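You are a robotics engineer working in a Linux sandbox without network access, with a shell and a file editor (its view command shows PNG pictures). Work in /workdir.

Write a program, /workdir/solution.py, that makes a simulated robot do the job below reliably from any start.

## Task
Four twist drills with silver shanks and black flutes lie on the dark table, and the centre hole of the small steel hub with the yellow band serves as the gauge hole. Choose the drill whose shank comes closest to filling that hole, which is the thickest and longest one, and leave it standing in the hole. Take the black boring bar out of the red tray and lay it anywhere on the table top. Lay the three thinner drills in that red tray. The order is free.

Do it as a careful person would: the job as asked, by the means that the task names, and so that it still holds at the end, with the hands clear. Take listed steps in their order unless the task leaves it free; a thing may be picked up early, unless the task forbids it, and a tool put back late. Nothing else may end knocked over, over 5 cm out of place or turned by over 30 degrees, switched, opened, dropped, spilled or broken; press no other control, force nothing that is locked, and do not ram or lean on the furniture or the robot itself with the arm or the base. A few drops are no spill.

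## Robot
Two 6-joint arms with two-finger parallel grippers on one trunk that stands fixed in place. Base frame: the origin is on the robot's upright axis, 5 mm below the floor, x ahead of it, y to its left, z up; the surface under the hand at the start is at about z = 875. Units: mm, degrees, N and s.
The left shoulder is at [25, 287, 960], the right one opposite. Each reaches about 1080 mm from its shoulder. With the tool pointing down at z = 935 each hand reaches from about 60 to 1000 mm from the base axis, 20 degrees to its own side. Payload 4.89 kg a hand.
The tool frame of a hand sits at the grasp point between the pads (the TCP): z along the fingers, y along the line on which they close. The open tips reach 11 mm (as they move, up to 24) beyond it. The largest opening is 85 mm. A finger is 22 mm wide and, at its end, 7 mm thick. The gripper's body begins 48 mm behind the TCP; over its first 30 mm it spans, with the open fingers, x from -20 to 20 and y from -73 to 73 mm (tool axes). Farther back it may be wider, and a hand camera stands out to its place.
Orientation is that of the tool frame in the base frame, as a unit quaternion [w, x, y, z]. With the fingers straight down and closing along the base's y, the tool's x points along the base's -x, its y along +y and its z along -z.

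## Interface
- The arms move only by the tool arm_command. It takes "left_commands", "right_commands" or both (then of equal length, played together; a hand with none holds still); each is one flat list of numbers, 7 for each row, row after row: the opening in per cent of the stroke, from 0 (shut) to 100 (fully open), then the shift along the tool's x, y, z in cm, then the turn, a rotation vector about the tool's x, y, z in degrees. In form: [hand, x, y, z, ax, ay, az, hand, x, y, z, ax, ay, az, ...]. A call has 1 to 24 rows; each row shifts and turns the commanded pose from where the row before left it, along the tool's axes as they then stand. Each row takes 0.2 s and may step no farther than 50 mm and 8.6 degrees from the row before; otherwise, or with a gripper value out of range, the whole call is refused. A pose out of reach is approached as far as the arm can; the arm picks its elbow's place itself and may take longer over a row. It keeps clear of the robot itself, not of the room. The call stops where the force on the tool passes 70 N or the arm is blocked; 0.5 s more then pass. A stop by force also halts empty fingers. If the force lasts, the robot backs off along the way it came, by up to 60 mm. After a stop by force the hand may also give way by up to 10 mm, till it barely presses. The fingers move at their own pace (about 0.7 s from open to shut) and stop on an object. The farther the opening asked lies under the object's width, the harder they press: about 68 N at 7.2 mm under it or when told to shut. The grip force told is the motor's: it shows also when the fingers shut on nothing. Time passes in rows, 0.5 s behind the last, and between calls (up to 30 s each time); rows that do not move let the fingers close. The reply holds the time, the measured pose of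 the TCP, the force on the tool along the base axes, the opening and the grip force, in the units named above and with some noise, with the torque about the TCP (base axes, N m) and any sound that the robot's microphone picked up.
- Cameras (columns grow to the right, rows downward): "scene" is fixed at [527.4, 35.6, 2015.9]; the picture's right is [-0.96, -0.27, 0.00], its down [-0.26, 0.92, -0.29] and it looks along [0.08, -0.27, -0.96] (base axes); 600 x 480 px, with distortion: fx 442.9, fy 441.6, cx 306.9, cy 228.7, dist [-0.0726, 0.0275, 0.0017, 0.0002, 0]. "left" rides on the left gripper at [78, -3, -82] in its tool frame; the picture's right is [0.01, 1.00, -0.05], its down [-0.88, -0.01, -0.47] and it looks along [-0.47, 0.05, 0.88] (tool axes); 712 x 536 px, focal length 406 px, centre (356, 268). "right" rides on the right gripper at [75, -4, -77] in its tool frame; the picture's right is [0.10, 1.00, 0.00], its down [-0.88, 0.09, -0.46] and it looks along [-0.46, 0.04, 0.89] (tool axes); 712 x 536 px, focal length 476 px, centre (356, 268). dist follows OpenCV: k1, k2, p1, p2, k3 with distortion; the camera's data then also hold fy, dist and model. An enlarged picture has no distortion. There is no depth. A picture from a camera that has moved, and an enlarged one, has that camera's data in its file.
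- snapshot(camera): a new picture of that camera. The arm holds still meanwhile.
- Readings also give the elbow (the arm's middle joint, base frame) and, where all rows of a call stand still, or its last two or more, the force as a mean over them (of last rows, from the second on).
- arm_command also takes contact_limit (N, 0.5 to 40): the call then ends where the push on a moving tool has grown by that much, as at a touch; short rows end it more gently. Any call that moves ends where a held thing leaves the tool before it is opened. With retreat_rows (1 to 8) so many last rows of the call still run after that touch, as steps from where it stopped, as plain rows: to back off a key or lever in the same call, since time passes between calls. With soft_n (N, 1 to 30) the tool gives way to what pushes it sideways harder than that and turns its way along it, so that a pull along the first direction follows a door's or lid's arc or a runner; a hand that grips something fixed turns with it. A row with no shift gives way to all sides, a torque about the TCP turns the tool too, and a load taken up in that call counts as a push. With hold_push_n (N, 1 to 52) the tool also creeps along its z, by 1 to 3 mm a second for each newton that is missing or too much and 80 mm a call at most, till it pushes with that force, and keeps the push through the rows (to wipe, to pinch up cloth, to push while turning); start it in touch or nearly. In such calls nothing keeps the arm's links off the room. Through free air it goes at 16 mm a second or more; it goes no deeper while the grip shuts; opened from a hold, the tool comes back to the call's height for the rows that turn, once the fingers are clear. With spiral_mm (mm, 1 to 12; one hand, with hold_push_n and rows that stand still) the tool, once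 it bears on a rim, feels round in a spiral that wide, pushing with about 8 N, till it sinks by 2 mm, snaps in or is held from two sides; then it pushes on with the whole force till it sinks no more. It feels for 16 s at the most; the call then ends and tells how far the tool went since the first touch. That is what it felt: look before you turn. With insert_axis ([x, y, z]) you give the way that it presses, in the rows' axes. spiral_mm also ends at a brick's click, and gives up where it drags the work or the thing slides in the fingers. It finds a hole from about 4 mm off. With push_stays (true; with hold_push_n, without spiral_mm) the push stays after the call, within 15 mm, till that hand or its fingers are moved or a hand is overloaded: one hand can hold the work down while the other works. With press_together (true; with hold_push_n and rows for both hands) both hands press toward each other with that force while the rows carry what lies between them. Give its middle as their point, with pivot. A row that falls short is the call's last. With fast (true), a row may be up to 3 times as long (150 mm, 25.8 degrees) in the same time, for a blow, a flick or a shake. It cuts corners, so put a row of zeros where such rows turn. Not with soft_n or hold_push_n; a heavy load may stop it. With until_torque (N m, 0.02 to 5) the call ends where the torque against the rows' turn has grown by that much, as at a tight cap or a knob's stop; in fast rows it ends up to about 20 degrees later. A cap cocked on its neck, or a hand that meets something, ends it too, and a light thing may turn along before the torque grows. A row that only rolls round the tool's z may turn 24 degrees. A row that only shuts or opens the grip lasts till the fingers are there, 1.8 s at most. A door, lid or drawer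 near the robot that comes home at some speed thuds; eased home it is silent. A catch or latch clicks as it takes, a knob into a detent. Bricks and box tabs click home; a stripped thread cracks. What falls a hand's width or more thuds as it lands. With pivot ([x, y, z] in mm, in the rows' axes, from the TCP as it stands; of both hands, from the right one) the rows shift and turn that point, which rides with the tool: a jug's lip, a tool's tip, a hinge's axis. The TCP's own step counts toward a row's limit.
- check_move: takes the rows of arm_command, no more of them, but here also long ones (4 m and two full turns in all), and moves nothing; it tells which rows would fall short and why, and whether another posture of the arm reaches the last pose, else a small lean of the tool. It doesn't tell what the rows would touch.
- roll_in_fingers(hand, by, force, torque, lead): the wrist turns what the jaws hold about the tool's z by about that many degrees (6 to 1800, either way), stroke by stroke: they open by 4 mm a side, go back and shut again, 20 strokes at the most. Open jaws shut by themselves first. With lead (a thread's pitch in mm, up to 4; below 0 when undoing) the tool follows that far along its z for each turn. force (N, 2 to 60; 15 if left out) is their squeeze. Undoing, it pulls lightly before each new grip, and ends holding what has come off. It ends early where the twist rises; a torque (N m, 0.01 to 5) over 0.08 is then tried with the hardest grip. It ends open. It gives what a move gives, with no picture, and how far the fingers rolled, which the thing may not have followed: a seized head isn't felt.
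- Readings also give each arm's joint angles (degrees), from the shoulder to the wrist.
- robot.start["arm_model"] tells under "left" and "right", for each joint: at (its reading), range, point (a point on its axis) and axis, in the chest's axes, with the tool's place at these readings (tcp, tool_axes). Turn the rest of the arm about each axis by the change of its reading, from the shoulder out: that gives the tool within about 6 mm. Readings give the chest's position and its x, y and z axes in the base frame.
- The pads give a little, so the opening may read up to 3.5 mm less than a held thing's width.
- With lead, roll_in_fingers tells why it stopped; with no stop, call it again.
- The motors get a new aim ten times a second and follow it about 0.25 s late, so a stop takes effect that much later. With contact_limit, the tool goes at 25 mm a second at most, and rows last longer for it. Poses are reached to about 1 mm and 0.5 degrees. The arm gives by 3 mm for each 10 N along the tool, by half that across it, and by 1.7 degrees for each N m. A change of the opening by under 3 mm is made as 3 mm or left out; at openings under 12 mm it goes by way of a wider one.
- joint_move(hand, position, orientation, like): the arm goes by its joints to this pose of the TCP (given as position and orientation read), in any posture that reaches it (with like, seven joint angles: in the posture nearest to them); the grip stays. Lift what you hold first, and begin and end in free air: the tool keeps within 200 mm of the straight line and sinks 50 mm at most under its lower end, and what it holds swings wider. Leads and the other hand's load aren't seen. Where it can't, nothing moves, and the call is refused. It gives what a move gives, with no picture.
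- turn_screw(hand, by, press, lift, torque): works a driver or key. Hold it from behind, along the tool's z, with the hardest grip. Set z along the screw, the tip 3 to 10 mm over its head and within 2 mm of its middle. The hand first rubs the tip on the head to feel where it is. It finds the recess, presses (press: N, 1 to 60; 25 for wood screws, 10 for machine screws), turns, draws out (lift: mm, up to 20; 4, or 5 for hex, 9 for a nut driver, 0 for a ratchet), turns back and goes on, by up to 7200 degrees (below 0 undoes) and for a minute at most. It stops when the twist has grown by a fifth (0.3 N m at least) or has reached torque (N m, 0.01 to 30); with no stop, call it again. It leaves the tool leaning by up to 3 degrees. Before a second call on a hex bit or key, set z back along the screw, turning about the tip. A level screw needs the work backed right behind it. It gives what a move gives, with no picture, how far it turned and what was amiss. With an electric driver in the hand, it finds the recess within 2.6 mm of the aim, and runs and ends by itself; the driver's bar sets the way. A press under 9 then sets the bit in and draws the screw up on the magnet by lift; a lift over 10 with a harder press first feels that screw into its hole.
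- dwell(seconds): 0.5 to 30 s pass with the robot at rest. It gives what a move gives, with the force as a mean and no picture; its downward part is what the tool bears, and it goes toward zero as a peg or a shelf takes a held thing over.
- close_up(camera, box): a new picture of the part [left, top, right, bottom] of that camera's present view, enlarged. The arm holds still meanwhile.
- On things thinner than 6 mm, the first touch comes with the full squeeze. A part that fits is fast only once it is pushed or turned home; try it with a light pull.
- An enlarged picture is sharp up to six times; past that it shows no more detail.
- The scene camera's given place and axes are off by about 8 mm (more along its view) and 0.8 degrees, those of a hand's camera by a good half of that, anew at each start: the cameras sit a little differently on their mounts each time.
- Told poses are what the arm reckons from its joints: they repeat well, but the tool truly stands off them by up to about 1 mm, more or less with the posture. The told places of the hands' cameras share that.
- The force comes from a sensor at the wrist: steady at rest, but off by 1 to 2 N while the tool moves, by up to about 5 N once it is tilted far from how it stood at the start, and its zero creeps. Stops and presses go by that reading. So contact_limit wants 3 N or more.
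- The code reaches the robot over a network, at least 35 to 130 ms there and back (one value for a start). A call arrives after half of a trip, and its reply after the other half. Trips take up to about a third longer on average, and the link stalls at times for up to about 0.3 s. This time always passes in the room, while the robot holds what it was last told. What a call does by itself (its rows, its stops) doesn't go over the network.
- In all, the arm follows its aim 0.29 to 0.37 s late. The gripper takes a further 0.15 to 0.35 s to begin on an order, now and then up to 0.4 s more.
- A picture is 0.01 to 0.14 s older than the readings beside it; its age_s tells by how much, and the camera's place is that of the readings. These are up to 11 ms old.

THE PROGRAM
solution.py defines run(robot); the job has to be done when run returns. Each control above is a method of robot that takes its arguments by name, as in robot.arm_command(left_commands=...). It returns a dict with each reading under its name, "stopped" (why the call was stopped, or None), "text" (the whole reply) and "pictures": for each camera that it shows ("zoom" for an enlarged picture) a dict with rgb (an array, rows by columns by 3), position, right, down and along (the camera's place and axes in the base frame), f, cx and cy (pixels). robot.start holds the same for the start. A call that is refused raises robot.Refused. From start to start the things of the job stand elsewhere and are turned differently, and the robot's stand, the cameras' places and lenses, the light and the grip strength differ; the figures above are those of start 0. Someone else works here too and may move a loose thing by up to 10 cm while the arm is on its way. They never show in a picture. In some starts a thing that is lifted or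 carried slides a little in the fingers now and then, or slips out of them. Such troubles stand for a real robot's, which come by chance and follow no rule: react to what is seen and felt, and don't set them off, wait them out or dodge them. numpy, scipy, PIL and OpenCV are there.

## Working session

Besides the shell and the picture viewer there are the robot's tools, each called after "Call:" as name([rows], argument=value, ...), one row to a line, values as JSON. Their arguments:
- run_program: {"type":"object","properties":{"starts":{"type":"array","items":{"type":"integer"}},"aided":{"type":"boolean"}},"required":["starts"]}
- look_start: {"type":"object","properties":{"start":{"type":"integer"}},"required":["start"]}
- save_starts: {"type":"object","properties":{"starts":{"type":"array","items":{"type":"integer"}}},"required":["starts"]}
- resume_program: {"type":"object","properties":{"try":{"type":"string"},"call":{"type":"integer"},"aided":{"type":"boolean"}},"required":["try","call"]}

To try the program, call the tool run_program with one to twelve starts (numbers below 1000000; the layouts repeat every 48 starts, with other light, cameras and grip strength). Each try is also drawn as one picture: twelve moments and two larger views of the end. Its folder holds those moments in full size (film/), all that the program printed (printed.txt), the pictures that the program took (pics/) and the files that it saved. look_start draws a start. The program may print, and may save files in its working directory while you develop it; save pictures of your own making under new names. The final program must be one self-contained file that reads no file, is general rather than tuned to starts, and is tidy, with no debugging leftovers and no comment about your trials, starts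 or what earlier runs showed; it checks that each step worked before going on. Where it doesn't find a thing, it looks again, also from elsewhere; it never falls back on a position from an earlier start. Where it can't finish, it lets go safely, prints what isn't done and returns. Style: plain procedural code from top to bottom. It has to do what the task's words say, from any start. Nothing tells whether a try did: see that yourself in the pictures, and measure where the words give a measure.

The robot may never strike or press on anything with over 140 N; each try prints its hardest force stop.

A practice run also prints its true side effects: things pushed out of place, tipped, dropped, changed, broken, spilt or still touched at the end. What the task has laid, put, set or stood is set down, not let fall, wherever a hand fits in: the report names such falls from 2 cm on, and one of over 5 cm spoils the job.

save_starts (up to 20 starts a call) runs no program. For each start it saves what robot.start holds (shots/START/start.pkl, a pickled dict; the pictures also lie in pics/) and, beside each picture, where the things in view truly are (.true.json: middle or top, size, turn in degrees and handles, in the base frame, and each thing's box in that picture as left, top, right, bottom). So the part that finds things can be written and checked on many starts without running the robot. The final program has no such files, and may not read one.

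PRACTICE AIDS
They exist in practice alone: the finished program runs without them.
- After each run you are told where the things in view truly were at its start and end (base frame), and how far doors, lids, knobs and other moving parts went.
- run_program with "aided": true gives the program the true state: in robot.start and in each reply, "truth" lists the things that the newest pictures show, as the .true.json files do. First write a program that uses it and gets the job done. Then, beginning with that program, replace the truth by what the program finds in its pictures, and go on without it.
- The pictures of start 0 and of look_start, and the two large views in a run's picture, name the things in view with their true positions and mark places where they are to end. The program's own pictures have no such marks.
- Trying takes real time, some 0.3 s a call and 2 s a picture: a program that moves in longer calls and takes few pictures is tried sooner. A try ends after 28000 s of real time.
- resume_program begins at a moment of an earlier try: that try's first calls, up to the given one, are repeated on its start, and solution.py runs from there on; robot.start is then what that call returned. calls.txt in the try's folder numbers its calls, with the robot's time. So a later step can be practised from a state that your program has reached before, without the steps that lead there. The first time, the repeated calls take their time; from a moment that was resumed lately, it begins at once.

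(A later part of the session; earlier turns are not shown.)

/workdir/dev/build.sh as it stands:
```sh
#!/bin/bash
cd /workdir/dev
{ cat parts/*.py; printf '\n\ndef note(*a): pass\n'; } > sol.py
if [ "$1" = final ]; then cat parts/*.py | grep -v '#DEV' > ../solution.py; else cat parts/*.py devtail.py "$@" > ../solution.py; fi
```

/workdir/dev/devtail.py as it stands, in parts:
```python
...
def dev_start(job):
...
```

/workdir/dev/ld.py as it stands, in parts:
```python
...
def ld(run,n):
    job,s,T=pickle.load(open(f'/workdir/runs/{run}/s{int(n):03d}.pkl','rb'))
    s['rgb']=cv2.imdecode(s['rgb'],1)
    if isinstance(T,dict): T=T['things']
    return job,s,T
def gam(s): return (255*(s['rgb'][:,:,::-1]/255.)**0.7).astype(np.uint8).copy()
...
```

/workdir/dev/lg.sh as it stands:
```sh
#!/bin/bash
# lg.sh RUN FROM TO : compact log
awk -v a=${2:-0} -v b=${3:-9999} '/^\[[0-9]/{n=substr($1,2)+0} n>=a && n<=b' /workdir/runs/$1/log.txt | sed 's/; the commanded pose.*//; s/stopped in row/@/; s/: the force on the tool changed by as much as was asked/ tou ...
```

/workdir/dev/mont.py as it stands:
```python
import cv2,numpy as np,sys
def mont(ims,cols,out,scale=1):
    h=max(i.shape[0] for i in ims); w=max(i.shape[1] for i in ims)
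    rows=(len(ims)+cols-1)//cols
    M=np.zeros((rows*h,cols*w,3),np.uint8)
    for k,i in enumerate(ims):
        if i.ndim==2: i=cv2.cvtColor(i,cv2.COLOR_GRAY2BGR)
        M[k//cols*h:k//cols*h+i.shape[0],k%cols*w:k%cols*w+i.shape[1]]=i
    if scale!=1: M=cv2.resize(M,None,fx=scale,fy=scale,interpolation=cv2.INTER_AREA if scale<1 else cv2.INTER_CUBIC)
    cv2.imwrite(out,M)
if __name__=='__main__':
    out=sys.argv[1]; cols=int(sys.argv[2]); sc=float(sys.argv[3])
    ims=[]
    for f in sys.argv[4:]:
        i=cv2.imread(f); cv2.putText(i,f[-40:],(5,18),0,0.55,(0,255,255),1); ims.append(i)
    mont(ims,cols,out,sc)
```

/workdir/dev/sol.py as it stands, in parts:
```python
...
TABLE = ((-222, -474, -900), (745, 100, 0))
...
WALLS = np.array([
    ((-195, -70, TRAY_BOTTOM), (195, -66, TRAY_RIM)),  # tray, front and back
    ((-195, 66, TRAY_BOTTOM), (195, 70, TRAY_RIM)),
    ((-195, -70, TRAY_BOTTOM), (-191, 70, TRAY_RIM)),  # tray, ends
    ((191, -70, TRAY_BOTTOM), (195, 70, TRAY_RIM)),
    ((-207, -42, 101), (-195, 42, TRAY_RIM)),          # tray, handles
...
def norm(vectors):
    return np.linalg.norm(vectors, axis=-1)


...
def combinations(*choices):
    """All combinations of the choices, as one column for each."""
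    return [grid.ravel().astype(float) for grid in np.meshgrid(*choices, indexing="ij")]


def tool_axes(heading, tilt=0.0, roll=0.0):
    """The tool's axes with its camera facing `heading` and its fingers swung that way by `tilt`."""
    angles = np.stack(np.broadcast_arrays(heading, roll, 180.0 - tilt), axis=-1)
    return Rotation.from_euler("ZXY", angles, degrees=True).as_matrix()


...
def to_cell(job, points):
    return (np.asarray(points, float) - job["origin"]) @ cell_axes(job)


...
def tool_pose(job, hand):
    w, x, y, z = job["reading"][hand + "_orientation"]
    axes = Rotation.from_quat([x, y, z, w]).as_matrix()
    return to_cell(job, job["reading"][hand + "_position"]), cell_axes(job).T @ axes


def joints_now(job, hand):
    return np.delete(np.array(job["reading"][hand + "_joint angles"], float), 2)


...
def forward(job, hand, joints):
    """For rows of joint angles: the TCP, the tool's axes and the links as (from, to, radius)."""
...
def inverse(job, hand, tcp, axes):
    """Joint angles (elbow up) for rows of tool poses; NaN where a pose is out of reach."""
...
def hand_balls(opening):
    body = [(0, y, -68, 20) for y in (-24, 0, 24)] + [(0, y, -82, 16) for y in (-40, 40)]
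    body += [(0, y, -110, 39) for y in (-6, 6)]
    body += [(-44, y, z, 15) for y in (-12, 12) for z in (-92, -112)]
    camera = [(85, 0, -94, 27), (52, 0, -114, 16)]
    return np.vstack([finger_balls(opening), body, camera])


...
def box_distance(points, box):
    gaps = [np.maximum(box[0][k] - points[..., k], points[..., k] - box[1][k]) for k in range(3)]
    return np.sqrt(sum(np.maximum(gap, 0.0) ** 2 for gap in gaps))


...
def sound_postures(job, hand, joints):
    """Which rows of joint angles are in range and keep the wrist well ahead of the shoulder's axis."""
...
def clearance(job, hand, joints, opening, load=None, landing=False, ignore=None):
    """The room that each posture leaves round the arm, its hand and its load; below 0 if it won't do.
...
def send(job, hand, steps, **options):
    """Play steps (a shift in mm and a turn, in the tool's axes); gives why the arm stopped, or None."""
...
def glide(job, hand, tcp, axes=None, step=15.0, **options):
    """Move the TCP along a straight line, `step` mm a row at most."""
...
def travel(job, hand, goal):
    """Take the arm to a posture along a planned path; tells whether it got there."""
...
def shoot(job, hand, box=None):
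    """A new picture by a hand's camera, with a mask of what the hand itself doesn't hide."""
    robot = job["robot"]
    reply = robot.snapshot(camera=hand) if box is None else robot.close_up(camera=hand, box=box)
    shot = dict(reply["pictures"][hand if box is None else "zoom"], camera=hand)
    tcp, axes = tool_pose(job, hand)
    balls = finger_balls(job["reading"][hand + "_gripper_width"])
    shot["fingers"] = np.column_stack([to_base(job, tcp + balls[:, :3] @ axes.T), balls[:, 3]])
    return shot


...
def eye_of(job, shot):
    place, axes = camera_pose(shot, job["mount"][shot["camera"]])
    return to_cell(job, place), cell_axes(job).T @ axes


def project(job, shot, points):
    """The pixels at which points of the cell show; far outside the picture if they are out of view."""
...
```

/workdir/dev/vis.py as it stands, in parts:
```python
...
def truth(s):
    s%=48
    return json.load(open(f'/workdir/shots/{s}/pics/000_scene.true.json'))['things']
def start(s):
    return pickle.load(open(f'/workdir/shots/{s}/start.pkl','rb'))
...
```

View /workdir/runs/011_start3/film.png

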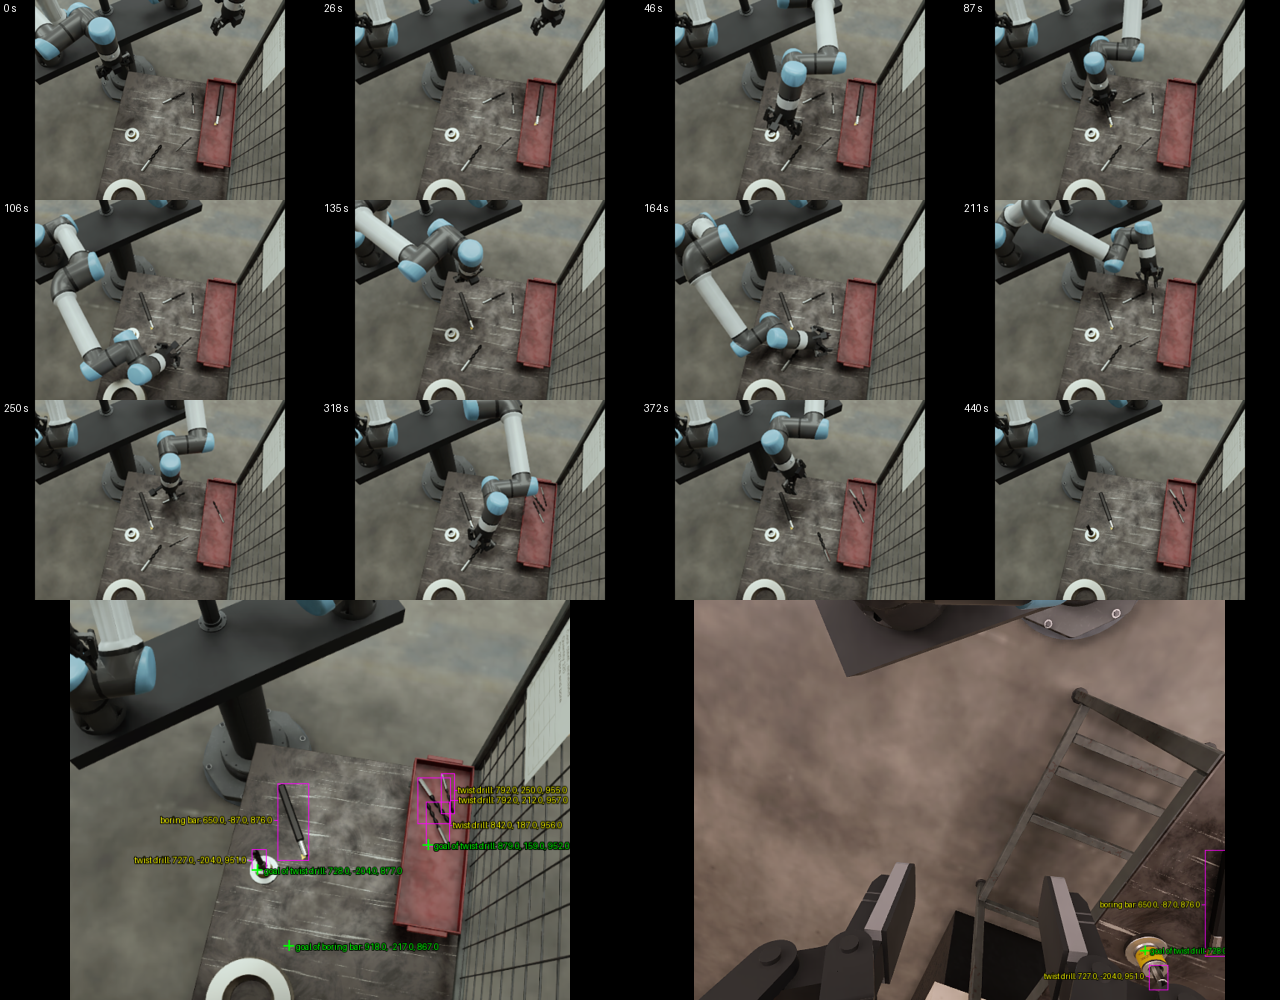

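```bash
cd /workdir/dev && cat ld.py x1.py off.py; grep -n "^12[0-3]" ../runs/011_start3/calls.txt | cut -c1-300; W=200 ./lg.sh 011_start5 | grep -E "width|left the tool|plan|w 0.0" | head -40
```

```text
from off import *
from sol import *
import glob,sys
def ld(run,n):
    job,s,T=pickle.load(open(f'/workdir/runs/{run}/s{int(n):03d}.pkl','rb'))
    s['rgb']=cv2.imdecode(s['rgb'],1)
    if isinstance(T,dict): T=T['things']
    return job,s,T
def gam(s): return (255*(s['rgb'][:,:,::-1]/255.)**0.7).astype(np.uint8).copy()
if __name__=='__main__':
    ims=[]
    for n in sys.argv[3:]:
        im=gam(ld(sys.argv[1],n)[1]); cv2.putText(im,n,(5,20),0,.7,(0,255,255),2); ims.append(im)
    mont(ims,min(3,len(ims)),'/workdir/view/a.png',float(sys.argv[2]))
def restore(robot,run,n):
    import pickle
    job=pickle.load(open(f'/workdir/runs/{run}/s{n:03d}.pkl','rb'))[0]
    job['robot']=robot
    if 'left_position' in robot.start: job['reading']=robot.start
    dev_start(job); return job
def run(robot):
    job=restore(robot,'009_start1',108); hand='right'
    tcp,axes=tool_pose(job,hand)
    send(job,hand,np.zeros((2,6)),hold_push_n=8.,spiral_mm=6.,insert_axis=(-axes[2]).tolist())
    print(job['reading']['text'][:900]); print(tcp,tool_pose(job,hand)[0])
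    shoot(job,hand)
    tcp,axes=tool_pose(job,hand)
    set_fingers(job,hand,50.); shoot(job,hand)
    glide(job,hand,backed_off(tcp,axes),axes,step=10.)
    shoot(job,hand)
    glide(job,hand,backed_off(tcp,axes)-60*axes[:,2]+40*axes[:,0],axes,step=10.)
    shoot(job,hand)
from vis import *
import sol, time
def mkjob(s,things=True):
    st=start(s); T=truth(s); o,u,v=tframe(T)
    job=dict(reading=dict(st),origin=o,yaw=float(sol.heading_of(u)),arms={h:sol.arm_measures(st,h) for h in sol.HANDS},castings=[],hub=None,rods={},doubt=0.,
      load=dict(left=None,right=None),opening=dict(left=85.,right=85.),rng=np.random.default_rng(0),mount={h:np.zeros(6) for h in ('left','right','scene')})
    if things: setthings(job,T)
    return job
def setthings(job,T):
    for t in T:
        if t['name']=='leak master hub': job['hub']=sol.to_cell(job,t['centre'])*[1,1,0]
        if t['name']=='carrier casting': job['castings'].append(sol.to_cell(job,t['centre'])*[1,1,0])
        if t['name'] in('twist drill','boring bar'):
            n=min(sol.RODS,key=lambda k:abs(sol.RODS[k][0]-t['size'][0]))
            c=sol.to_cell(job,t['centre']); c[2]=sol.RODS[n][1]/2+(85 if c[2]>60 else 0)
            job['rods'][n]=dict(centre=c,axis=sol.level(t['yaw']-job['yaw']+180.*(n==sol.BAR)))
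def setq(job,h,q):
    p,R,_=sol.forward(job,h,np.array([q])); r=job['reading']
    r[h+'_joint angles']=np.insert(q,2,0); r[h+'_position']=sol.to_base(job,p[0]); r[h+'_orientation']=np.roll(Rot.from_matrix(sol.cell_axes(job)@R[0]).as_quat(),1)
120:120 265.1 s arm_command
121:121 267.9 s arm_command
122:122 269.6 s arm_command
123:123 269.7 s snapshot
[25] 45.2 plan boring bar ('left', ([ 11.52, 180. , 15. , 12. ]), True)
[33] 78.6 width boring bar [ 11.52 180. 15. 12. ] 18.4
[44] 98.6 plan thin drill ('left', ([-22., 0., 15., 0.]), True)
[51] 111.8 width thin drill [-22. 0. 15. 0.] 8.4
[60] 128.1 plan second drill ('left', ([-24.64, 180. , -30. , -25. ]), True)
[67] 143.9 width second drill [-24.64 180. -30. -25. ] 10.4
[86] 188.6 plan third drill ('right', ([-27.28, 0. , 15. , 0. ]), True)
[95] 209.2 width third drill [-27.28 0. 15. 0. ] 12.4
[97] 211.9 right 6 [-189.35 -359.05 66.48] F [0.0, -0.2, 0.3] w 0.0 @ 4 : the held thing left the tool
[98] 213.3 right 3 [-189.28 -364. 85.78] F [0.4, 0.4, 0.2] w 0.0 
[99] 216.4 right 12 [-100.81 -316.64 244.28] F [1.3, 0.5, 0.4] w 0.0 
[111] 233.8 plan third drill ('right', ([-27.28, 0. , -40. , 0. ]), True)
[118] 249.4 width third drill [-27.28 0. -40. 0. ] 12.4
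[122] 258.9 right 18 [ 56.15 -116. 281.38] F [-1.1, -0.3, -0.4] w 0.0 @ 7 : the held thing left the tool
[123] 262.7 right 15 [ -36.4 -240.36 243.88] F [0.8, -0.1, -0.1] w 0.0 
[124] 266.2 right 14 [-124.57 -364.1 242.78] F [1.6, 0.1, 0.2] w 0.0 
[136] 283.8 plan third drill ('right', ([-27.28, 180. , 15. , 0. ]), True)
[143] 299.6 width third drill [-27.28 180. 15. 0. ] 12.4
[152] 316.3 plan thick drill ('right', ([ 12., 0., -40., 0.]), True)
[159] 331.3 width thick drill [ 12. 0. -40. 0.] 16.8
```

```bash
cd /workdir/dev && cat > t1.py <<'EOF'
from ld import *
np.set_printoptions(precision=1,suppress=True,linewidth=200)
job,s,T=ld('011_start3',123)
q=joints_now(job,'left'); print(q, job['origin'],job['yaw'])
tcp,axes,links=forward(job,'left',q[None])
for i,(a,b,r) in enumerate(links):
    P=np.linspace(a[0],b[0],40)
    d=[box_distance(P,box).min()-r for box in WALLS[8:11]]
    print(i,a[0],b[0],r,np.array(d))
print(to_cell(job,job['reading']['left_elbow']))
print(clearance(job,'left',q[None],12.,job['load']['left']))
for t in truth(3): print(t['name'], to_cell(job,t.get('centre',t.get('top',[0,0,0]))), t.get('size'))
EOF
python3 t1.py; ls ../runs/011_start3 ../runs/011_start3/film | head -70 | tr '\n' ' '; cat vis.py | head -40
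```

```text
[ 5.9 33.5 62.6 96.  89.8  7.5] [880.1 158.8 866.4] -38.599999999999994
0 [-803.9 -307.6  -16.4] [-803.9 -307.6  103.6] 64 [623.  626.3 839.2]
1 [-803.9 -307.6   93.6] [-721.3 -436.3   93.6] 64 [623.  626.3 845.7]
2 [-729.4 -423.7   93.6] [-532. -297.  448.] 56 [420.3 425.  478.3]
3 [-523.9 -309.6  448. ] [-598.5 -193.5  448. ] 64 [389.1 392.7 449.7]
4 [-602.8 -186.8  448. ] [-274.8   23.8  406.3] 46 [ 19.2  23.8 245.1]
5 [-288.3   44.9  406.3] [-206.2  -83.   406.3] 45 [ 17.6  20.8 245.5]
6 [-221.3  -92.7  406.4] [-122.1  -29.   406.1] 45 [ 77.5  63.  256.6]
7 [-122.1  -28.9  428.1] [-122.   -29.4  306.1] 43 [ 79.5  64.9 238. ]
[-603.2 -187.   448.6]
[11.9]
boring bar [-80.6  -0.1  94.6] [195.0, 19.0, 19.0]
bay 7 table [ 264.1 -270.1    0.6] [380.0, 920.0]
twist drill [-113.2 -214.2    5.6] [124.0, 13.0, 11.0]
red tool tray [-1.  -0.5 85.6] [374.0, 124.0]
twist drill [-102.9 -116.5    4.6] [112.0, 10.0, 9.0]
twist drill [ 107.4 -131.5    3.6] [100.0, 8.0, 7.0]
twist drill [ 197.7 -265.5    7.6] [148.0, 17.0, 15.0]
hub bore [ 107.5 -378.4   10.6] [20.0, 20.0]
leak master hub [ 107.5 -378.4   22.6] [70.0, 70.0, 45.0]
job card [-100.7   81.1  550.6] [190.0, 240.0, 1.0]
red tool tray [-1.  -0.5 95.6] [414.0, 140.0, 28.0]
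../runs/011_start3: calls.txt film film.png log.txt pics printed.txt s002.pkl s004.pkl s006.pkl s008.pkl s010.pkl s012.pkl s015.pkl s017.pkl s019.pkl s021.pkl s023.pkl s025.pkl s028.pkl s037.pkl s042.pkl s045.pkl s058.pkl s060.pkl s062.pkl s064.pkl s066.pkl s068.pkl s071.pkl s082.pkl s084.pkl s086.pkl s088.pkl s090.pkl s092.pkl s094.pkl s103.pkl s108.pkl s112.pkl s123.pkl s128.pkl s130.pkl s140.pkl s145.pkl s147.pkl s158.pkl s161.pkl s166.pkl s170.pkl s172.pkl s174.pkl s176.pkl s178.pkl s180.pkl s184.pkl s195.pkl s198.pkl s200.pkl s203.pkl solution.py  ../runs/011_start3/film: 00_0s.png 01_26s.png 02_46s.png 03_87s.png 04_106s.png 05_135s.png 06_164s.png import numpy as np, cv2, pickle, json
from scipy.spatial.transform import Rotation as Rot
from mont import mont
np.set_printoptions(precision=2,suppress=True,linewidth=200)
def proj(c,P):
    d=np.asarray(P)-c['position']; z=d@c['along']; x=d@c['right']/z; y=d@c['down']/z
    if 'dist' in c:
        k1,k2,p1,p2,k3=c['dist']; r2=x*x+y*y; k=1+k1*r2+k2*r2**2+k3*r2**3
        x,y=x*k+2*p1*x*y+p2*(r2+2*x*x),y*k+p1*(r2+2*y*y)+2*p2*x*y
    return np.stack([c['cx']+c['f']*x,c['cy']+c.get('fy',c['f'])*y],-1)
def plane(c,o,a,b,ra,rb,s=3,grid=20,gamma=0.6):
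    A=np.arange(ra[0],ra[1],1/s); B=np.arange(rb[0],rb[1],1/s)
    P=o+A[None,:,None]*a+B[:,None,None]*b
    uv=proj(c,P).astype(np.float32)-0.5
    im=cv2.remap(c['rgb'][:,:,::-1],uv[...,0],uv[...,1],cv2.INTER_CUBIC)
    im=(255*(im/255.)**gamma).astype(np.uint8)
    ov=im.copy()
    for x in range(ra[0],ra[1],grid):
        cv2.line(ov,(int((x-ra[0])*s),0),(int((x-ra[0])*s),9999),(0,255,0),1); cv2.putText(im,str(x),(int((x-ra[0])*s),12),0,0.4,(0,255,255))
    for x in range(rb[0],rb[1],grid):
        cv2.line(ov,(0,int((x-rb[0])*s)),(9999,int((x-rb[0])*s)),(0,255,0),1); cv2.putText(im,str(x),(0,int((x-rb[0])*s)),0,0.4,(0,255,255))
    return cv2.addWeighted(im,0.8,ov,0.2,0)
def pose(r,h):
    q=r[h+'_orientation']
    return np.array(r[h+'_position'],float), Rot.from_quat([q[1],q[2],q[3],q[0]]).as_matrix()
def truth(s):
    s%=48
    return json.load(open(f'/workdir/shots/{s}/pics/000_scene.true.json'))['things']
def start(s):
    return pickle.load(open(f'/workdir/shots/{s}/start.pkl','rb'))
def tframe(T):
    if isinstance(T,dict): T=T['things']
    tr=[t for t in T if t['name']=='red tool tray' and 'top' in t][0]; tab=[t for t in T if t['name']=='bay 7 table'][0]
    a=np.radians(tr['yaw']); u=np.array([np.cos(a),np.sin(a),0]); o=np.array([*tr['top'][:2],tab['top'][2]])
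    d=np.array(tab['top'])-o
    a=np.arctan2(d[1],d[0])-np.arctan2(-270,265)
    u=np.array([np.cos(a),np.sin(a),0])
    return o,u,np.array([-u[1],u[0],0])
Z=np.array([0,0,1.])
```

```bash
cd /workdir/dev && cat > t2.py <<'EOF'
from ld import *
run=sys.argv[1]
J=ld(run,sys.argv[2])[0]
ims=[]
def draw(job,s):
    im=gam(s)
    eye,ax=eye_of(job,s)
    for lo,hi in list(WALLS[8:11])+[np.array(TABLE)]:
        C=np.array(list(itertools.product(*zip(lo,hi))))
        for a,b in itertools.combinations(C,2):
            if (a!=b).sum()==1:
                P=np.linspace(a,b,200); P=P[(P-eye)@ax[:,2]>20]
                if len(P)>1: cv2.polylines(im,[project(job,s,P).clip(-5000,5000).round().astype(np.int32)],False,(0,255,0),1)
    return cv2.resize(im,(712,536))
for n in sys.argv[3:]:
    if n[0]=='s': s=dict(start(int(n[1:]))['pictures']['scene'],camera='scene')
    else: s=ld(run,n)[1]
    im=draw(J,s); cv2.putText(im,n,(5,20),0,.7,(0,255,255),2); ims.append(im)
mont(ims,min(3,len(ims)),'/workdir/view/a.png',0.75)
EOF
python3 t2.py 011_start3 123 s3 6 8 19 21 123
```

```text
(no output)
```

View /workdir/view/a.png

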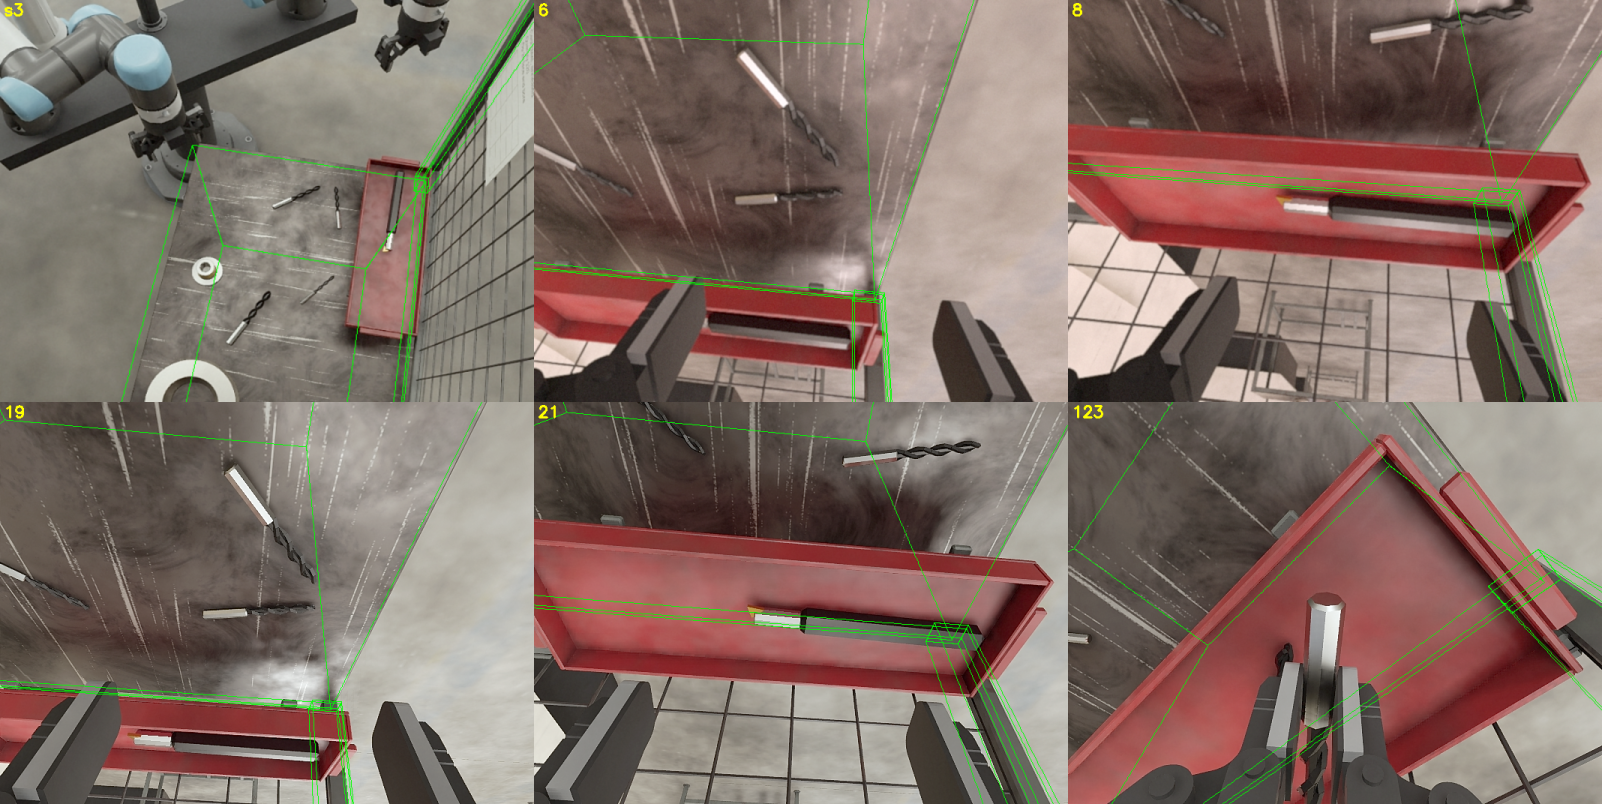

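```bash
cd /workdir/dev && cat > x2.py <<'EOF'
def restore(robot,run,n):
    import pickle
    job=pickle.load(open(f'/workdir/runs/{run}/s{n:03d}.pkl','rb'))[0]
    job['robot']=robot
    if 'left_position' in robot.start: job['reading']=robot.start
    dev_start(job); return job
def fence_d(job,hand,Q):
    tcp,axes,links=forward(job,hand,Q)
    out=[]
    for a,b,r in links[2:]:
        P=np.linspace(a,b,30,axis=1)
        out.append(np.min([box_distance(P,box).min(axis=1) for box in WALLS[8:11]],axis=0)-r)
    B=hand_balls(40.)
    C=tcp[:,None]+B[:,:3]@axes.transpose(0,2,1)
    d=np.min([box_distance(C,box) for box in WALLS[8:11]],axis=0)-B[:,3]
    return np.column_stack(out+[d[:,:-2].min(axis=1),d[:,-2:].min(axis=1)])
def run(robot):
    import pickle
    job=restore(robot,'011_start3',25); hand='left'
    job['opening'][hand]=40.
    rng=np.random.default_rng(1); N=40000
    tcp=rng.uniform((-300,-300,200),(250,60,420),(N,3)); axes=tool_axes(rng.uniform(-180,180,N),rng.uniform(-65,45,N))
    Q=inverse(job,hand,tcp,axes); Q=Q[sound_postures(job,hand,Q)]
    D=fence_d(job,hand,Q); S=np.sort(D,axis=1)
    ok=(S[:,0]>34)&(S[:,0]<40); Q,D=Q[ok],D[ok]
    ok=clearance(job,hand,Q,40.)>26; Q,D=Q[ok],D[ok]
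    res=[]
    for k,cnt in ((2,3),(3,9),(4,5),(5,4),(6,3),(7,5)):
        for q in Q[D.argmin(axis=1)==k][:cnt]:
            if not travel(job,hand,q): print('notravel'); continue
            t0,a0=tool_pose(job,hand)
            g=(fence_d(job,hand,inverse(job,hand,t0+np.eye(3),np.array([a0]*3)))[:,k]-fence_d(job,hand,inverse(job,hand,t0[None],a0[None]))[0,k])
            st=-g/max(g@g,.3)
            F0=np.array(job['reading'][hand+'_ft_force']); last=fence_d(job,hand,joints_now(job,hand)[None])[0]
            for i in range(22):
                why=send(job,hand,[list(3*st@a0)+[0,0,0]])
                d=fence_d(job,hand,joints_now(job,hand)[None])[0]; F=norm(job['reading'][hand+'_ft_force']-F0)
                lag=norm(t0+3*(i+1)*st-tool_pose(job,hand)[0])
                if why or F>4 or (lag>2.5 and last[k]-d[k]<1.): break
                last=d
            d=d if d[k]<last[k] else last
            res.append((k,joints_now(job,hand),d,why))
            with np.printoptions(precision=0,suppress=True): print(k,i,d.round(),round(F),round(lag,1),(why or '')[28:75])
            glide(job,hand,t0,a0)
    pickle.dump(res,open('probe.pkl','wb'))
EOF
./build.sh x2.py
```

```text
(no output)
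```

Call:
resume_program(try="011_start3", call=25)

```text
start 3: the program ran to its end; ended at 651 s after 505 calls; force stops 0; side effects: none; picture: runs/012_start3/film.png
truly, at the start (base frame, mm): boring bar middle [817.0, 209.0, 961.0], turned -41.0 degrees; bay 7 table top [918.0, -217.0, 867.0], turned -129.0 degrees; twist drill middle [658.0, 62.0, 872.0], turned 88.0 degrees; red tool tray top [879.0, 159.0, 952.0], turned -39.0 degrees; twist drill middle [727.0, 132.0, 871.0], turned 153.0 degrees; twist drill middle [882.0, -11.0, 870.0], turned 103.0 degrees; twist drill middle [869.0, -172.0, 874.0], turned 115.0 degrees; hub bore top [728.0, -204.0, 877.0], turned 50.0 degrees; leak master hub middle [728.0, -204.0, 889.0], turned 28.0 degrees; job card middle [852.0, 285.0, 1417.0], turned -39.0 degrees; red tool tray middle [879.0, 159.0, 962.0], turned -39.0 degrees
truly, at the end (base frame, mm): boring bar middle [817.0, 209.0, 961.0], turned -41.0 degrees; bay 7 table top [918.0, -217.0, 867.0], turned -129.0 degrees; twist drill middle [658.0, 62.0, 872.0], turned 88.0 degrees; red tool tray top [879.0, 159.0, 952.0], turned -39.0 degrees; twist drill middle [727.0, 132.0, 871.0], turned 153.0 degrees; twist drill middle [882.0, -11.0, 870.0], turned 103.0 degrees; twist drill middle [869.0, -172.0, 874.0], turned 115.0 degrees; hub bore top [728.0, -204.0, 877.0], turned 50.0 degrees; job card middle [852.0, 285.0, 1417.0], turned -39.0 degrees; red tool tray middle [879.0, 159.0, 962.0], turned -39.0 degrees
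2 6 [419. 389.  18.  18.  59.  47. 136. 208.] 0 13.4 : the arm was blocked (forearm on something out
2 6 [335. 305.  24.  25.  47.  42.  75. 165.] 0 4.4 
2 6 [410. 380.  17.  17.  57.  52.  87. 169.] 1 14.2 : the arm was blocked (forearm on something out
3 18 [365. 313.   9. -13.  83.  73.  42. 109.] 0 5.7 
3 11 [415. 378.  17.   6. 100.  84. 207. 252.] 1 16.6 : the arm was blocked (forearm on something out
3 13 [336. 281.  22.   1.  97.  86. 185. 141.] 1 4.7 
3 18 [365. 313.  10. -12.  93.  87.  56.  93.] 1 2.6 
3 14 [338. 291.  14.  -2.  85.  77. 133. 213.] 1 9.1 
3 14 [403. 361.  16.  -2.  84.  82.  97. 190.] 1 17.0 : the arm was blocked (forearm on something out
3 13 [363. 313.  16.  -5.  87.  77. 160. 133.] 1 4.6 
3 14 [367. 322.  16.  -2.  84.  83.  88. 162.] 1 4.0 
3 14 [388. 340.  16.  -5.  86.  88.  64. 108.] 0 5.6 
4 17 [458. 450. 141.  79. -14. -12.  21.  98.] 1 16.4 : the arm was blocked (hand on something outsid
4 17 [468. 460. 134.  88. -11. -10.  -4.  69.] 0 15.9 : the arm was blocked (hand on something outsid
4 16 [462. 454. 142.  85. -13. -12.   4.  79.] 1 15.3 : the arm was blocked (hand on something outsid
4 16 [465. 456. 126.  83. -11.  -9.  -0.  58.] 1 16.5 : the arm was blocked (hand on something outsid
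4 16 [393. 385.  97.  52.  -9.  -7.   1.  47.] 0 15.5 : the arm was blocked (hand on something outsid
5 13 [421. 409.  61.  36.  17.   1. 131. 176.] 0 3.1 
5 15 [382. 368.  59.  39.  -4.  -9.  28. 116.] 1 7.8 
5 13 [453. 442.  93.  73.   7.  -1.  67. 135.] 1 7.4 
5 16 [427. 415.  69.  47.  -3.  -6.  17.  12.] 0 9.1 
6 13 [451. 438.  89.  74.  20.  20.  -3.  34.] 6 1.6 
6 13 [500. 480. 117. 117.  85.  43.   1. 103.] 11 4.4 
6 13 [466. 452.  91.  81.  30.  25.  -4.  62.] 9 2.8 
7 21 [521. 506. 143. 138.  76.  46.  19. -24.] 9 2.1 
7 15 [484. 472. 117. 104.  34.  33.  55. -11.] 7 1.8 
7 19 [430. 391.  40.  29. 102.  59.  18. -21.] 5 0.9 
7 17 [422. 409.  60.  40.  -3.  -8.  49. -13.] 1 7.7 
7 14 [546. 532. 168. 164. 105.  55.   1.  -8.] 6 2.2
```

```bash
cd /workdir/dev && python3 ld.py 011_start4 0.72 105 118 154 159 162 164; for r in 011_start2 011_start3 011_start5; do W=200 ./lg.sh $r | grep -E "standing|\] [0-9.]+ hub"; done
```

```text
[122] 248.7 hub [ 37.5 -393. 0. ] [ 37. -393. 0.] -120.0 [ 12. 0. -50. 0.]
[127] 257.5 standing 2.2304015 59.0
[130] 261.5 standing 2.2160087 60.0
[158] 341.1 hub [ 108. -378.5 0. ] None -60.0 [ 12. 0. -30. 0.]
[195] 418.2 hub [ 107. -379.5 0. ] [ 107. -379. 0.] 0.0 [ 12. 0. -50. 0.]
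[200] 431.4 standing 2.9104686 61.0
[203] 435.6 standing 2.4832106 61.0
[165] 343.6 hub [ 169.5 -288.5 0. ] [ 170.5 -289. 0. ] 105.0 [ 12. 0. -40. 0.]
[170] 354.9 standing 2.706852 60.0
[173] 359.1 standing 2.639584 60.0Traceback (most recent call last):
  File "/workdir/dev/ld.py", line 13, in <module>
    im=gam(ld(sys.argv[1],n)[1]); cv2.putText(im,n,(5,20),0,.7,(0,255,255),2); ims.append(im)
           ~~^^^^^^^^^^^^^^^
  File "/workdir/dev/ld.py", line 5, in ld
    job,s,T=pickle.load(open(f'/workdir/runs/{run}/s{int(n):03d}.pkl','rb'))
                        ~~~~^^^^^^^^^^^^^^^^^^^^^^^^^^^^^^^^^^^^^^^^^^^^^^^
FileNotFoundError: [Errno 2] No such file or directory: '/workdir/runs/011_start4/s164.pkl'
```

View /workdir/view/a.png

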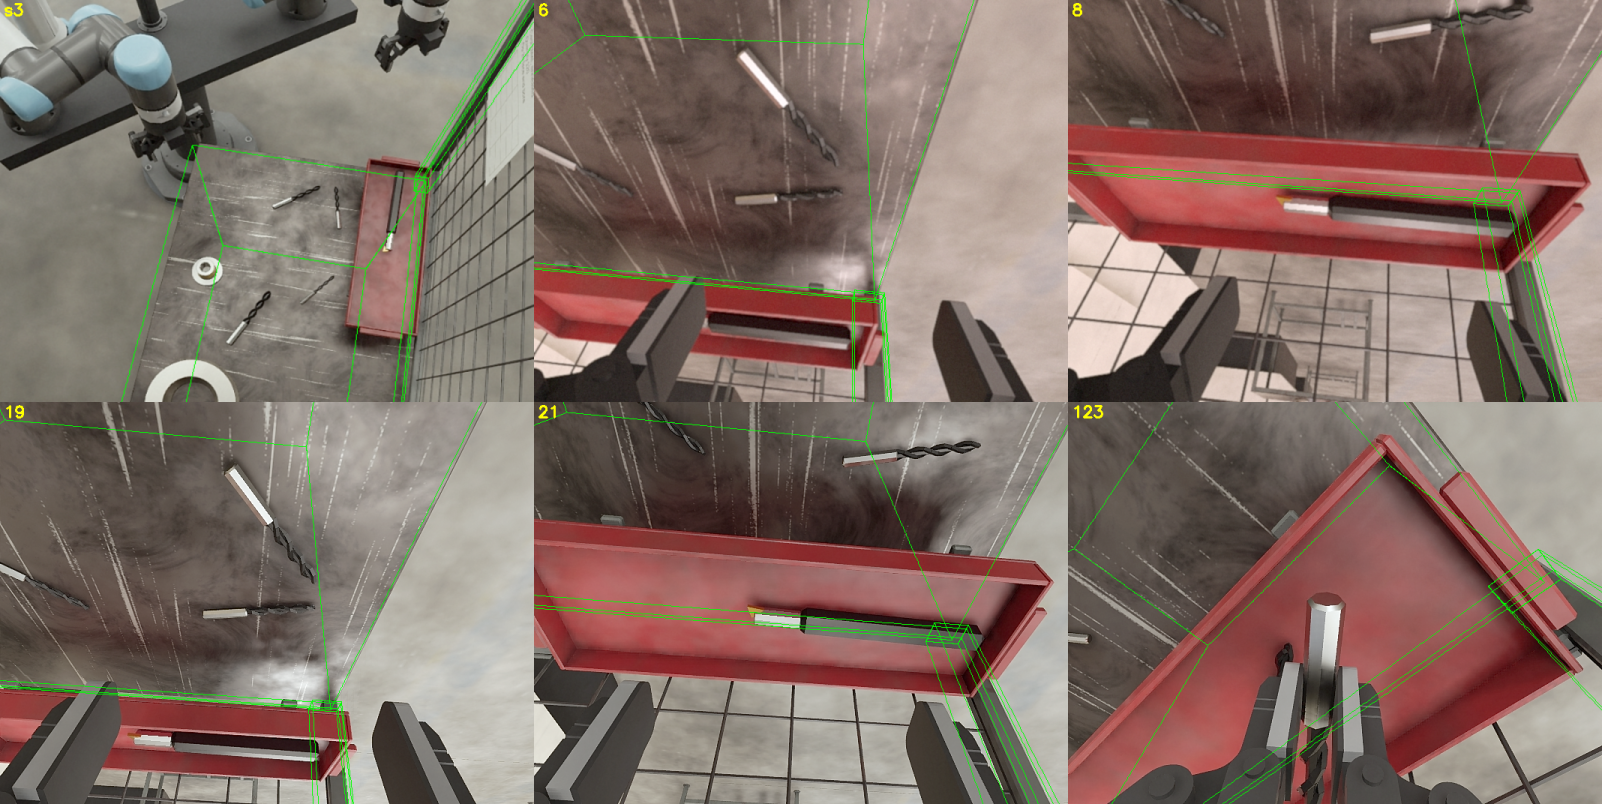

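```bash
cd /workdir/dev && ls ../runs/011_start4 | tr '\n' ' ' | cut -c300-; python3 ld.py 011_start4 0.62 105 118 154 159 162 $(ls ../runs/011_start4 | grep -E 's16[3-9]' | head -1 | cut -c2-4)
```

```text
l s097.pkl s102.pkl s105.pkl s107.pkl s118.pkl s122.pkl s127.pkl s130.pkl s132.pkl s134.pkl s136.pkl s138.pkl s140.pkl s143.pkl s154.pkl s159.pkl s162.pkl s165.pkl s167.pkl s169.pkl s171.pkl s173.pkl s175.pkl s178.pkl s180.pkl s182.pkl s184.pkl s186.pkl s188.pkl s190.pkl s192.pkl s194.pkl s196.pkl s198.pkl s200.pkl s203.pkl s205.pkl s207.pkl s209.pkl s211.pkl s213.pkl solution.py 
```

View /workdir/view/a.png

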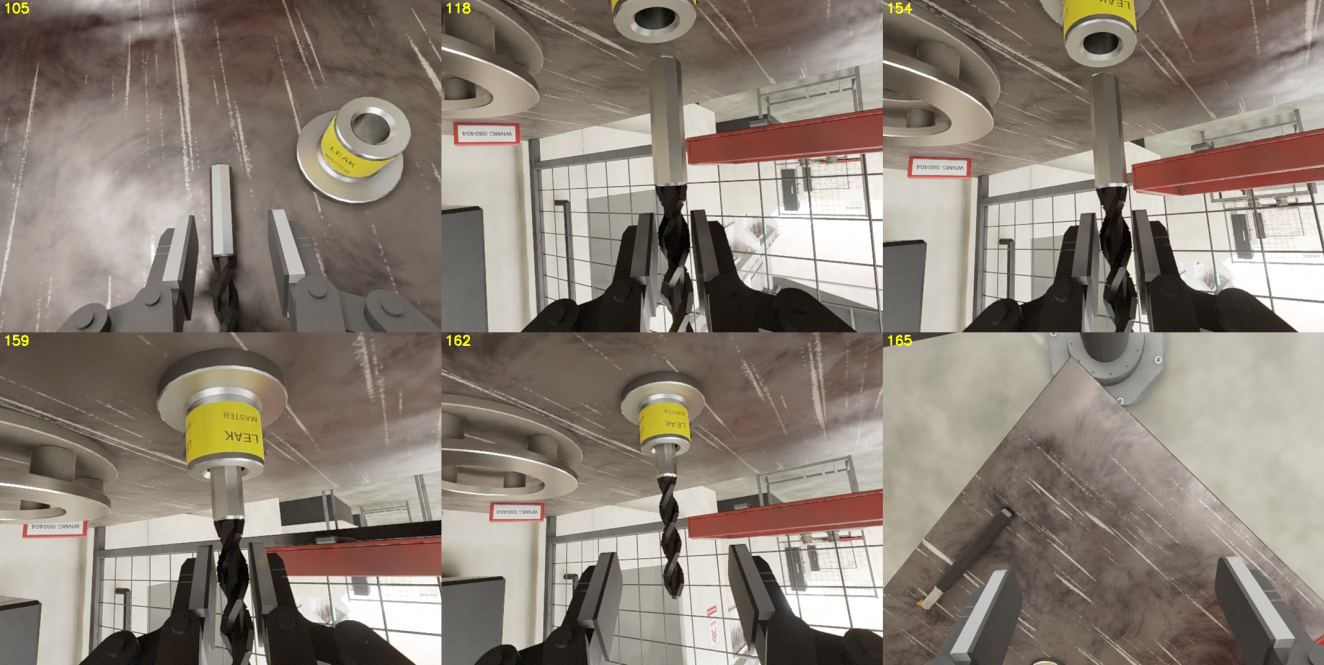

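```bash
cd /workdir/dev && W=260 ./lg.sh 011_start4 24 107 | grep -E "twis148|thic|^ \[" | head -30; cat > t3.py <<'EOF'
from ld import *
import os
for run in sys.argv[1:]:
    last={}
    for f in sorted(glob.glob(f'/workdir/runs/{run}/s*.pkl')):
        job,s,T=pickle.load(open(f,'rb'))
        if isinstance(T,dict): T=T['things']
        for t in T or []:
            if 'centre' in t and t['name'][:4] in ('twis','bori','leak','red '):
                k=t['name'][:4]+str(int(t['size'][0])); c=np.array(t['centre'])
                if k in last and 8<norm(c-last[k][0])<125 and abs(c[2]-last[k][0][2])<3: print(run,k,last[k][1],f[-7:-4],round(job['reading']['t']),to_cell(job,last[k][0]).round(),to_cell(job,c).round())
                last[k]=c,f[-7:-4]
EOF
python3 t3.py 011_start2 011_start3 011_start4 011_start5
```

```text
 [0.15]]
[25] 45.5 seek ('thin drill', 'second drill', 'third drill', 'thick drill') 0.0 [[0.77 0.87 0.85 0.5 ]
 [0.82 0.85 0.62 0.41]
 [0.86 0.66 0.46 0.3 ]
 [0.16 0.19 0.18 0.11]
 [0.18 0.19 0.19 0.14]]
[25] 45.5 seek ('thick drill',) 85.0 [[0.19]
 [0.16]]
[27] 66.1 shot left bori192[-80. 0. 95.]y-2t0 twis124[-118. -269. 6.]y-29t0 twis112[ -73. -109. 5.]y116t0 twis100[ -20. -158. 4.]y-75t0 twis148[ 56. -202. 8.]y-96t0 leak70[ 137. -204. 23.]y35t0 red 414[-0. -0. 96.]y-0t0
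[37] 81.9 seek ('thick drill',) 0.0 [[0.86]
 [0.2 ]]
[37] 81.9 stock [([ 324., -251., 0.])] [ 136.5 -204.5 0. ] {'bori': '[-81. 4. 94.6]h180s0.77', 'thir': '[-117.6 -270.4 5.4]h-29s0.80', 'seco': '[ -75.6 -107.9 4.4]h115s0.86', 'thin': '[ -20.3 -158. 3.5]h-74s0.83', 'thic': '[ 56. -201. 7.4]h-95s0.86'}
[55] 121.8 shot left twis148[ 43. -272. 8.]y-95t0
[102] 212.8 plan thick drill ('left', ([ 12., 0., -50., 0.]), True)
[105] 220.6 check thick drill [ 43.8 -271.2 7.4]h-94s0.55 [ 56. -201. 7.4]h-95s0.86
[105] 220.6 plan thick drill ('left', ([ 12., 0., -30., 0.]), True)
[107] 223.6 check thick drill [ 42.9 -270.1 7.4]h-95s0.97 [ 43.8 -271.2 7.4]h-94s0.55
011_start3 twis100 045 058 137 [ 107. -132.    4.] [ 58. -50.   4.]
011_start3 twis100 071 082 186 [ 58. -50.   4.] [ 101. -157.    4.]
011_start4 twis148 053 055 122 [  56. -202.    8.] [  43. -272.    8.]
```

```bash
cd /workdir/dev && W=160 ./lg.sh 011_start4 24 26 | grep stock; cat > t4.py <<'EOF'
from ld import *
run=sys.argv[1]; J=ld(run,sys.argv[2])[0]
shots=[]
for f in sorted(glob.glob(f'/workdir/runs/{run}/s*.pkl')):
    n=int(f[-7:-4])
    if n<=int(sys.argv[3]):
        j,s,T=ld(run,n); shots.append(s)
        print(n,[(t['name'][:4],to_cell(J,t['centre']).round()) for t in T if 'centre' in t and (t['size'][0]==148 or t['name'][:4] in('leak','carr'))])
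EOF
python3 t4.py 011_start4 27 25
```

```text
[25] 45.5 stock [([ 327., -251., 0.]), ([ 120., -215., 0.])] [ 137. -205. 0.] {'bori': '[-80. 3. 94.6]h179s0.77', 'thir': '[-117.1 -269.5 5.4]h-30s0.85', 'seco'
2 [('twis', array([  56., -202.,    8.])), ('leak', array([ 137., -204.,   23.]))]
4 [('twis', array([  56., -202.,    8.])), ('leak', array([ 137., -204.,   23.])), ('carr', array([ 332., -249.,   22.]))]
6 [('twis', array([  56., -202.,    8.])), ('leak', array([ 137., -204.,   23.]))]
8 [('twis', array([  56., -202.,    8.])), ('leak', array([ 137., -204.,   23.]))]
10 [('twis', array([  56., -202.,    8.])), ('leak', array([ 137., -204.,   23.])), ('carr', array([ 332., -249.,   22.]))]
12 [('twis', array([  56., -202.,    8.])), ('leak', array([ 137., -204.,   23.])), ('carr', array([ 332., -249.,   22.]))]
15 [('twis', array([  56., -202.,    8.])), ('leak', array([ 137., -204.,   23.]))]
17 [('twis', array([  56., -202.,    8.])), ('leak', array([ 137., -204.,   23.])), ('carr', array([ 332., -249.,   22.]))]
19 [('twis', array([  56., -202.,    8.])), ('leak', array([ 137., -204.,   23.]))]
21 [('twis', array([  56., -202.,    8.])), ('leak', array([ 137., -204.,   23.]))]
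23 [('twis', array([  56., -202.,    8.])), ('leak', array([ 137., -204.,   23.])), ('carr', array([ 332., -249.,   22.]))]
25 [('twis', array([  56., -202.,    8.])), ('leak', array([ 137., -204.,   23.])), ('carr', array([ 332., -249.,   22.]))]
```

```bash
cd /workdir/dev && ls ../runs; ls cal; ls ../runs/008_start42; cat t_round.py t_seq.py
```

```text
004_start43
005_start43
007_start13
007_start3
007_start33
007_start43
008_start109
008_start12
008_start139
008_start14
008_start18
008_start22
008_start27
008_start29
008_start42
008_start46
009_start0
009_start1
010_start1
011_start2
011_start3
011_start4
011_start5
012_start3
109.pkl
12.pkl
13.pkl
139.pkl
14.pkl
18.pkl
22.pkl
27.pkl
29.pkl
3.pkl
33.pkl
42.pkl
43.pkl
46.pkl
calls.txt
film
film.png
pics
printed.txt
solution.py
survey.pkl
from off import *
from sol import *
import glob
for f in sorted(glob.glob('cal/*.pkl')):
    s=int(f[4:-4]); job,shots=pickle.load(open(f,'rb')); ref=dict(job,castings=[],rods={},hub=None); setthings(ref,truth(s))
    t=time.time(); C=find_castings(job,shots); t1=time.time(); H=find_hub(job,shots)
    print(s,[(round(b,2),c[:2].round(),round(min([norm(c-r) for r in ref['castings']]+[999]))) for b,c in C],round(t1-t,1))
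    print('   hub',round(H[0],2),np.round(H[2],2),None if ref['hub'] is None else (H[1]-ref['hub'])[:2].round(1),round(time.time()-t1,1))
from off import *
from sol import *
import sys,os,glob,json
def fulltruth(s):
    T=list(truth(s))
    for f in glob.glob(f'../shots/{s}/pics/*.true.json'):
        for t in json.load(open(f))['things']:
            if 'centre' in t and not any(x.get('centre')==t['centre'] for x in T): T.append(t)
    return T
def go(job,h,tcp,axes,op,tag):
    q=inverse(job,h,tcp,axes)[0]; t=time.time(); P=plan_path(job,h,q,op); setq(job,h,q)
    dt=time.time()-t
    return f'!NOPATH-{tag}' if P is None else (f'[{tag}{dt:.0f}s]' if dt>3 else '')
for s in map(int,sys.argv[1:]):
    job=mkjob(s,False); setthings(job,fulltruth(s)); job['misses']={n:0 for n in RODS}
    if job['hub'] is None: job['hub']=np.array([190.,-400,0])
    for h in HANDS: setq(job,h,np.array([-40,*DRAWN_IN,0.]))
    o=f'{s}:'; t0=time.time()
    for n in (BAR,)+DRILLS:
        if n not in job['rods']: o+=' (no %s)'%n; continue
        for k in range(3):
            m=plan_move(job,n)
            if m is None: o+=f' !NONE-{n}'; break
            h,g,st=m; setq(job,other_hand(h),np.array([-40,*DRAWN_IN,0.]))
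            o+=f" {n[:4]}:{h[0]}{g.round().astype(int).tolist()}".replace(', ',',')+('' if st else '>')
            r=job['rods'][n]; tcp,axes=grasp_poses(n,r['centre'],heading_of(r['axis']),g)
            o+=go(job,h,backed_off(tcp,axes),axes,ready_opening(n,g[3]),'a')
            L=job['load'][h]=in_hand(n,g); del job['rods'][n]; q=joints_now(job,h)
            if st and n==GAUGE:
                hd=standing_options(job,h,L,q)[0][0]; tcp,axes=standing_poses(L,job['hub']+(HUB_TOP+HOVER)*UP,hd); o+=go(job,h,tcp,axes,RODS[n][1],'b')+f'@{hd:.0f}'
            else:
                sp=spot_options(job,h,L,0. if n==BAR else TRAY_FLOOR,q)[0][0] if st else stopover(with_arms_parked(job),h,L,q)
                tcp,axes=laying_poses(L,sp); o+=go(job,h,tcp+APPROACH*UP,axes,RODS[n][1],'b'); job['rods'][n]=lying_at(n,sp)
            job['load'][h]=None
            if st: break
    print(o,round(time.time()-t0),flush=True)
```

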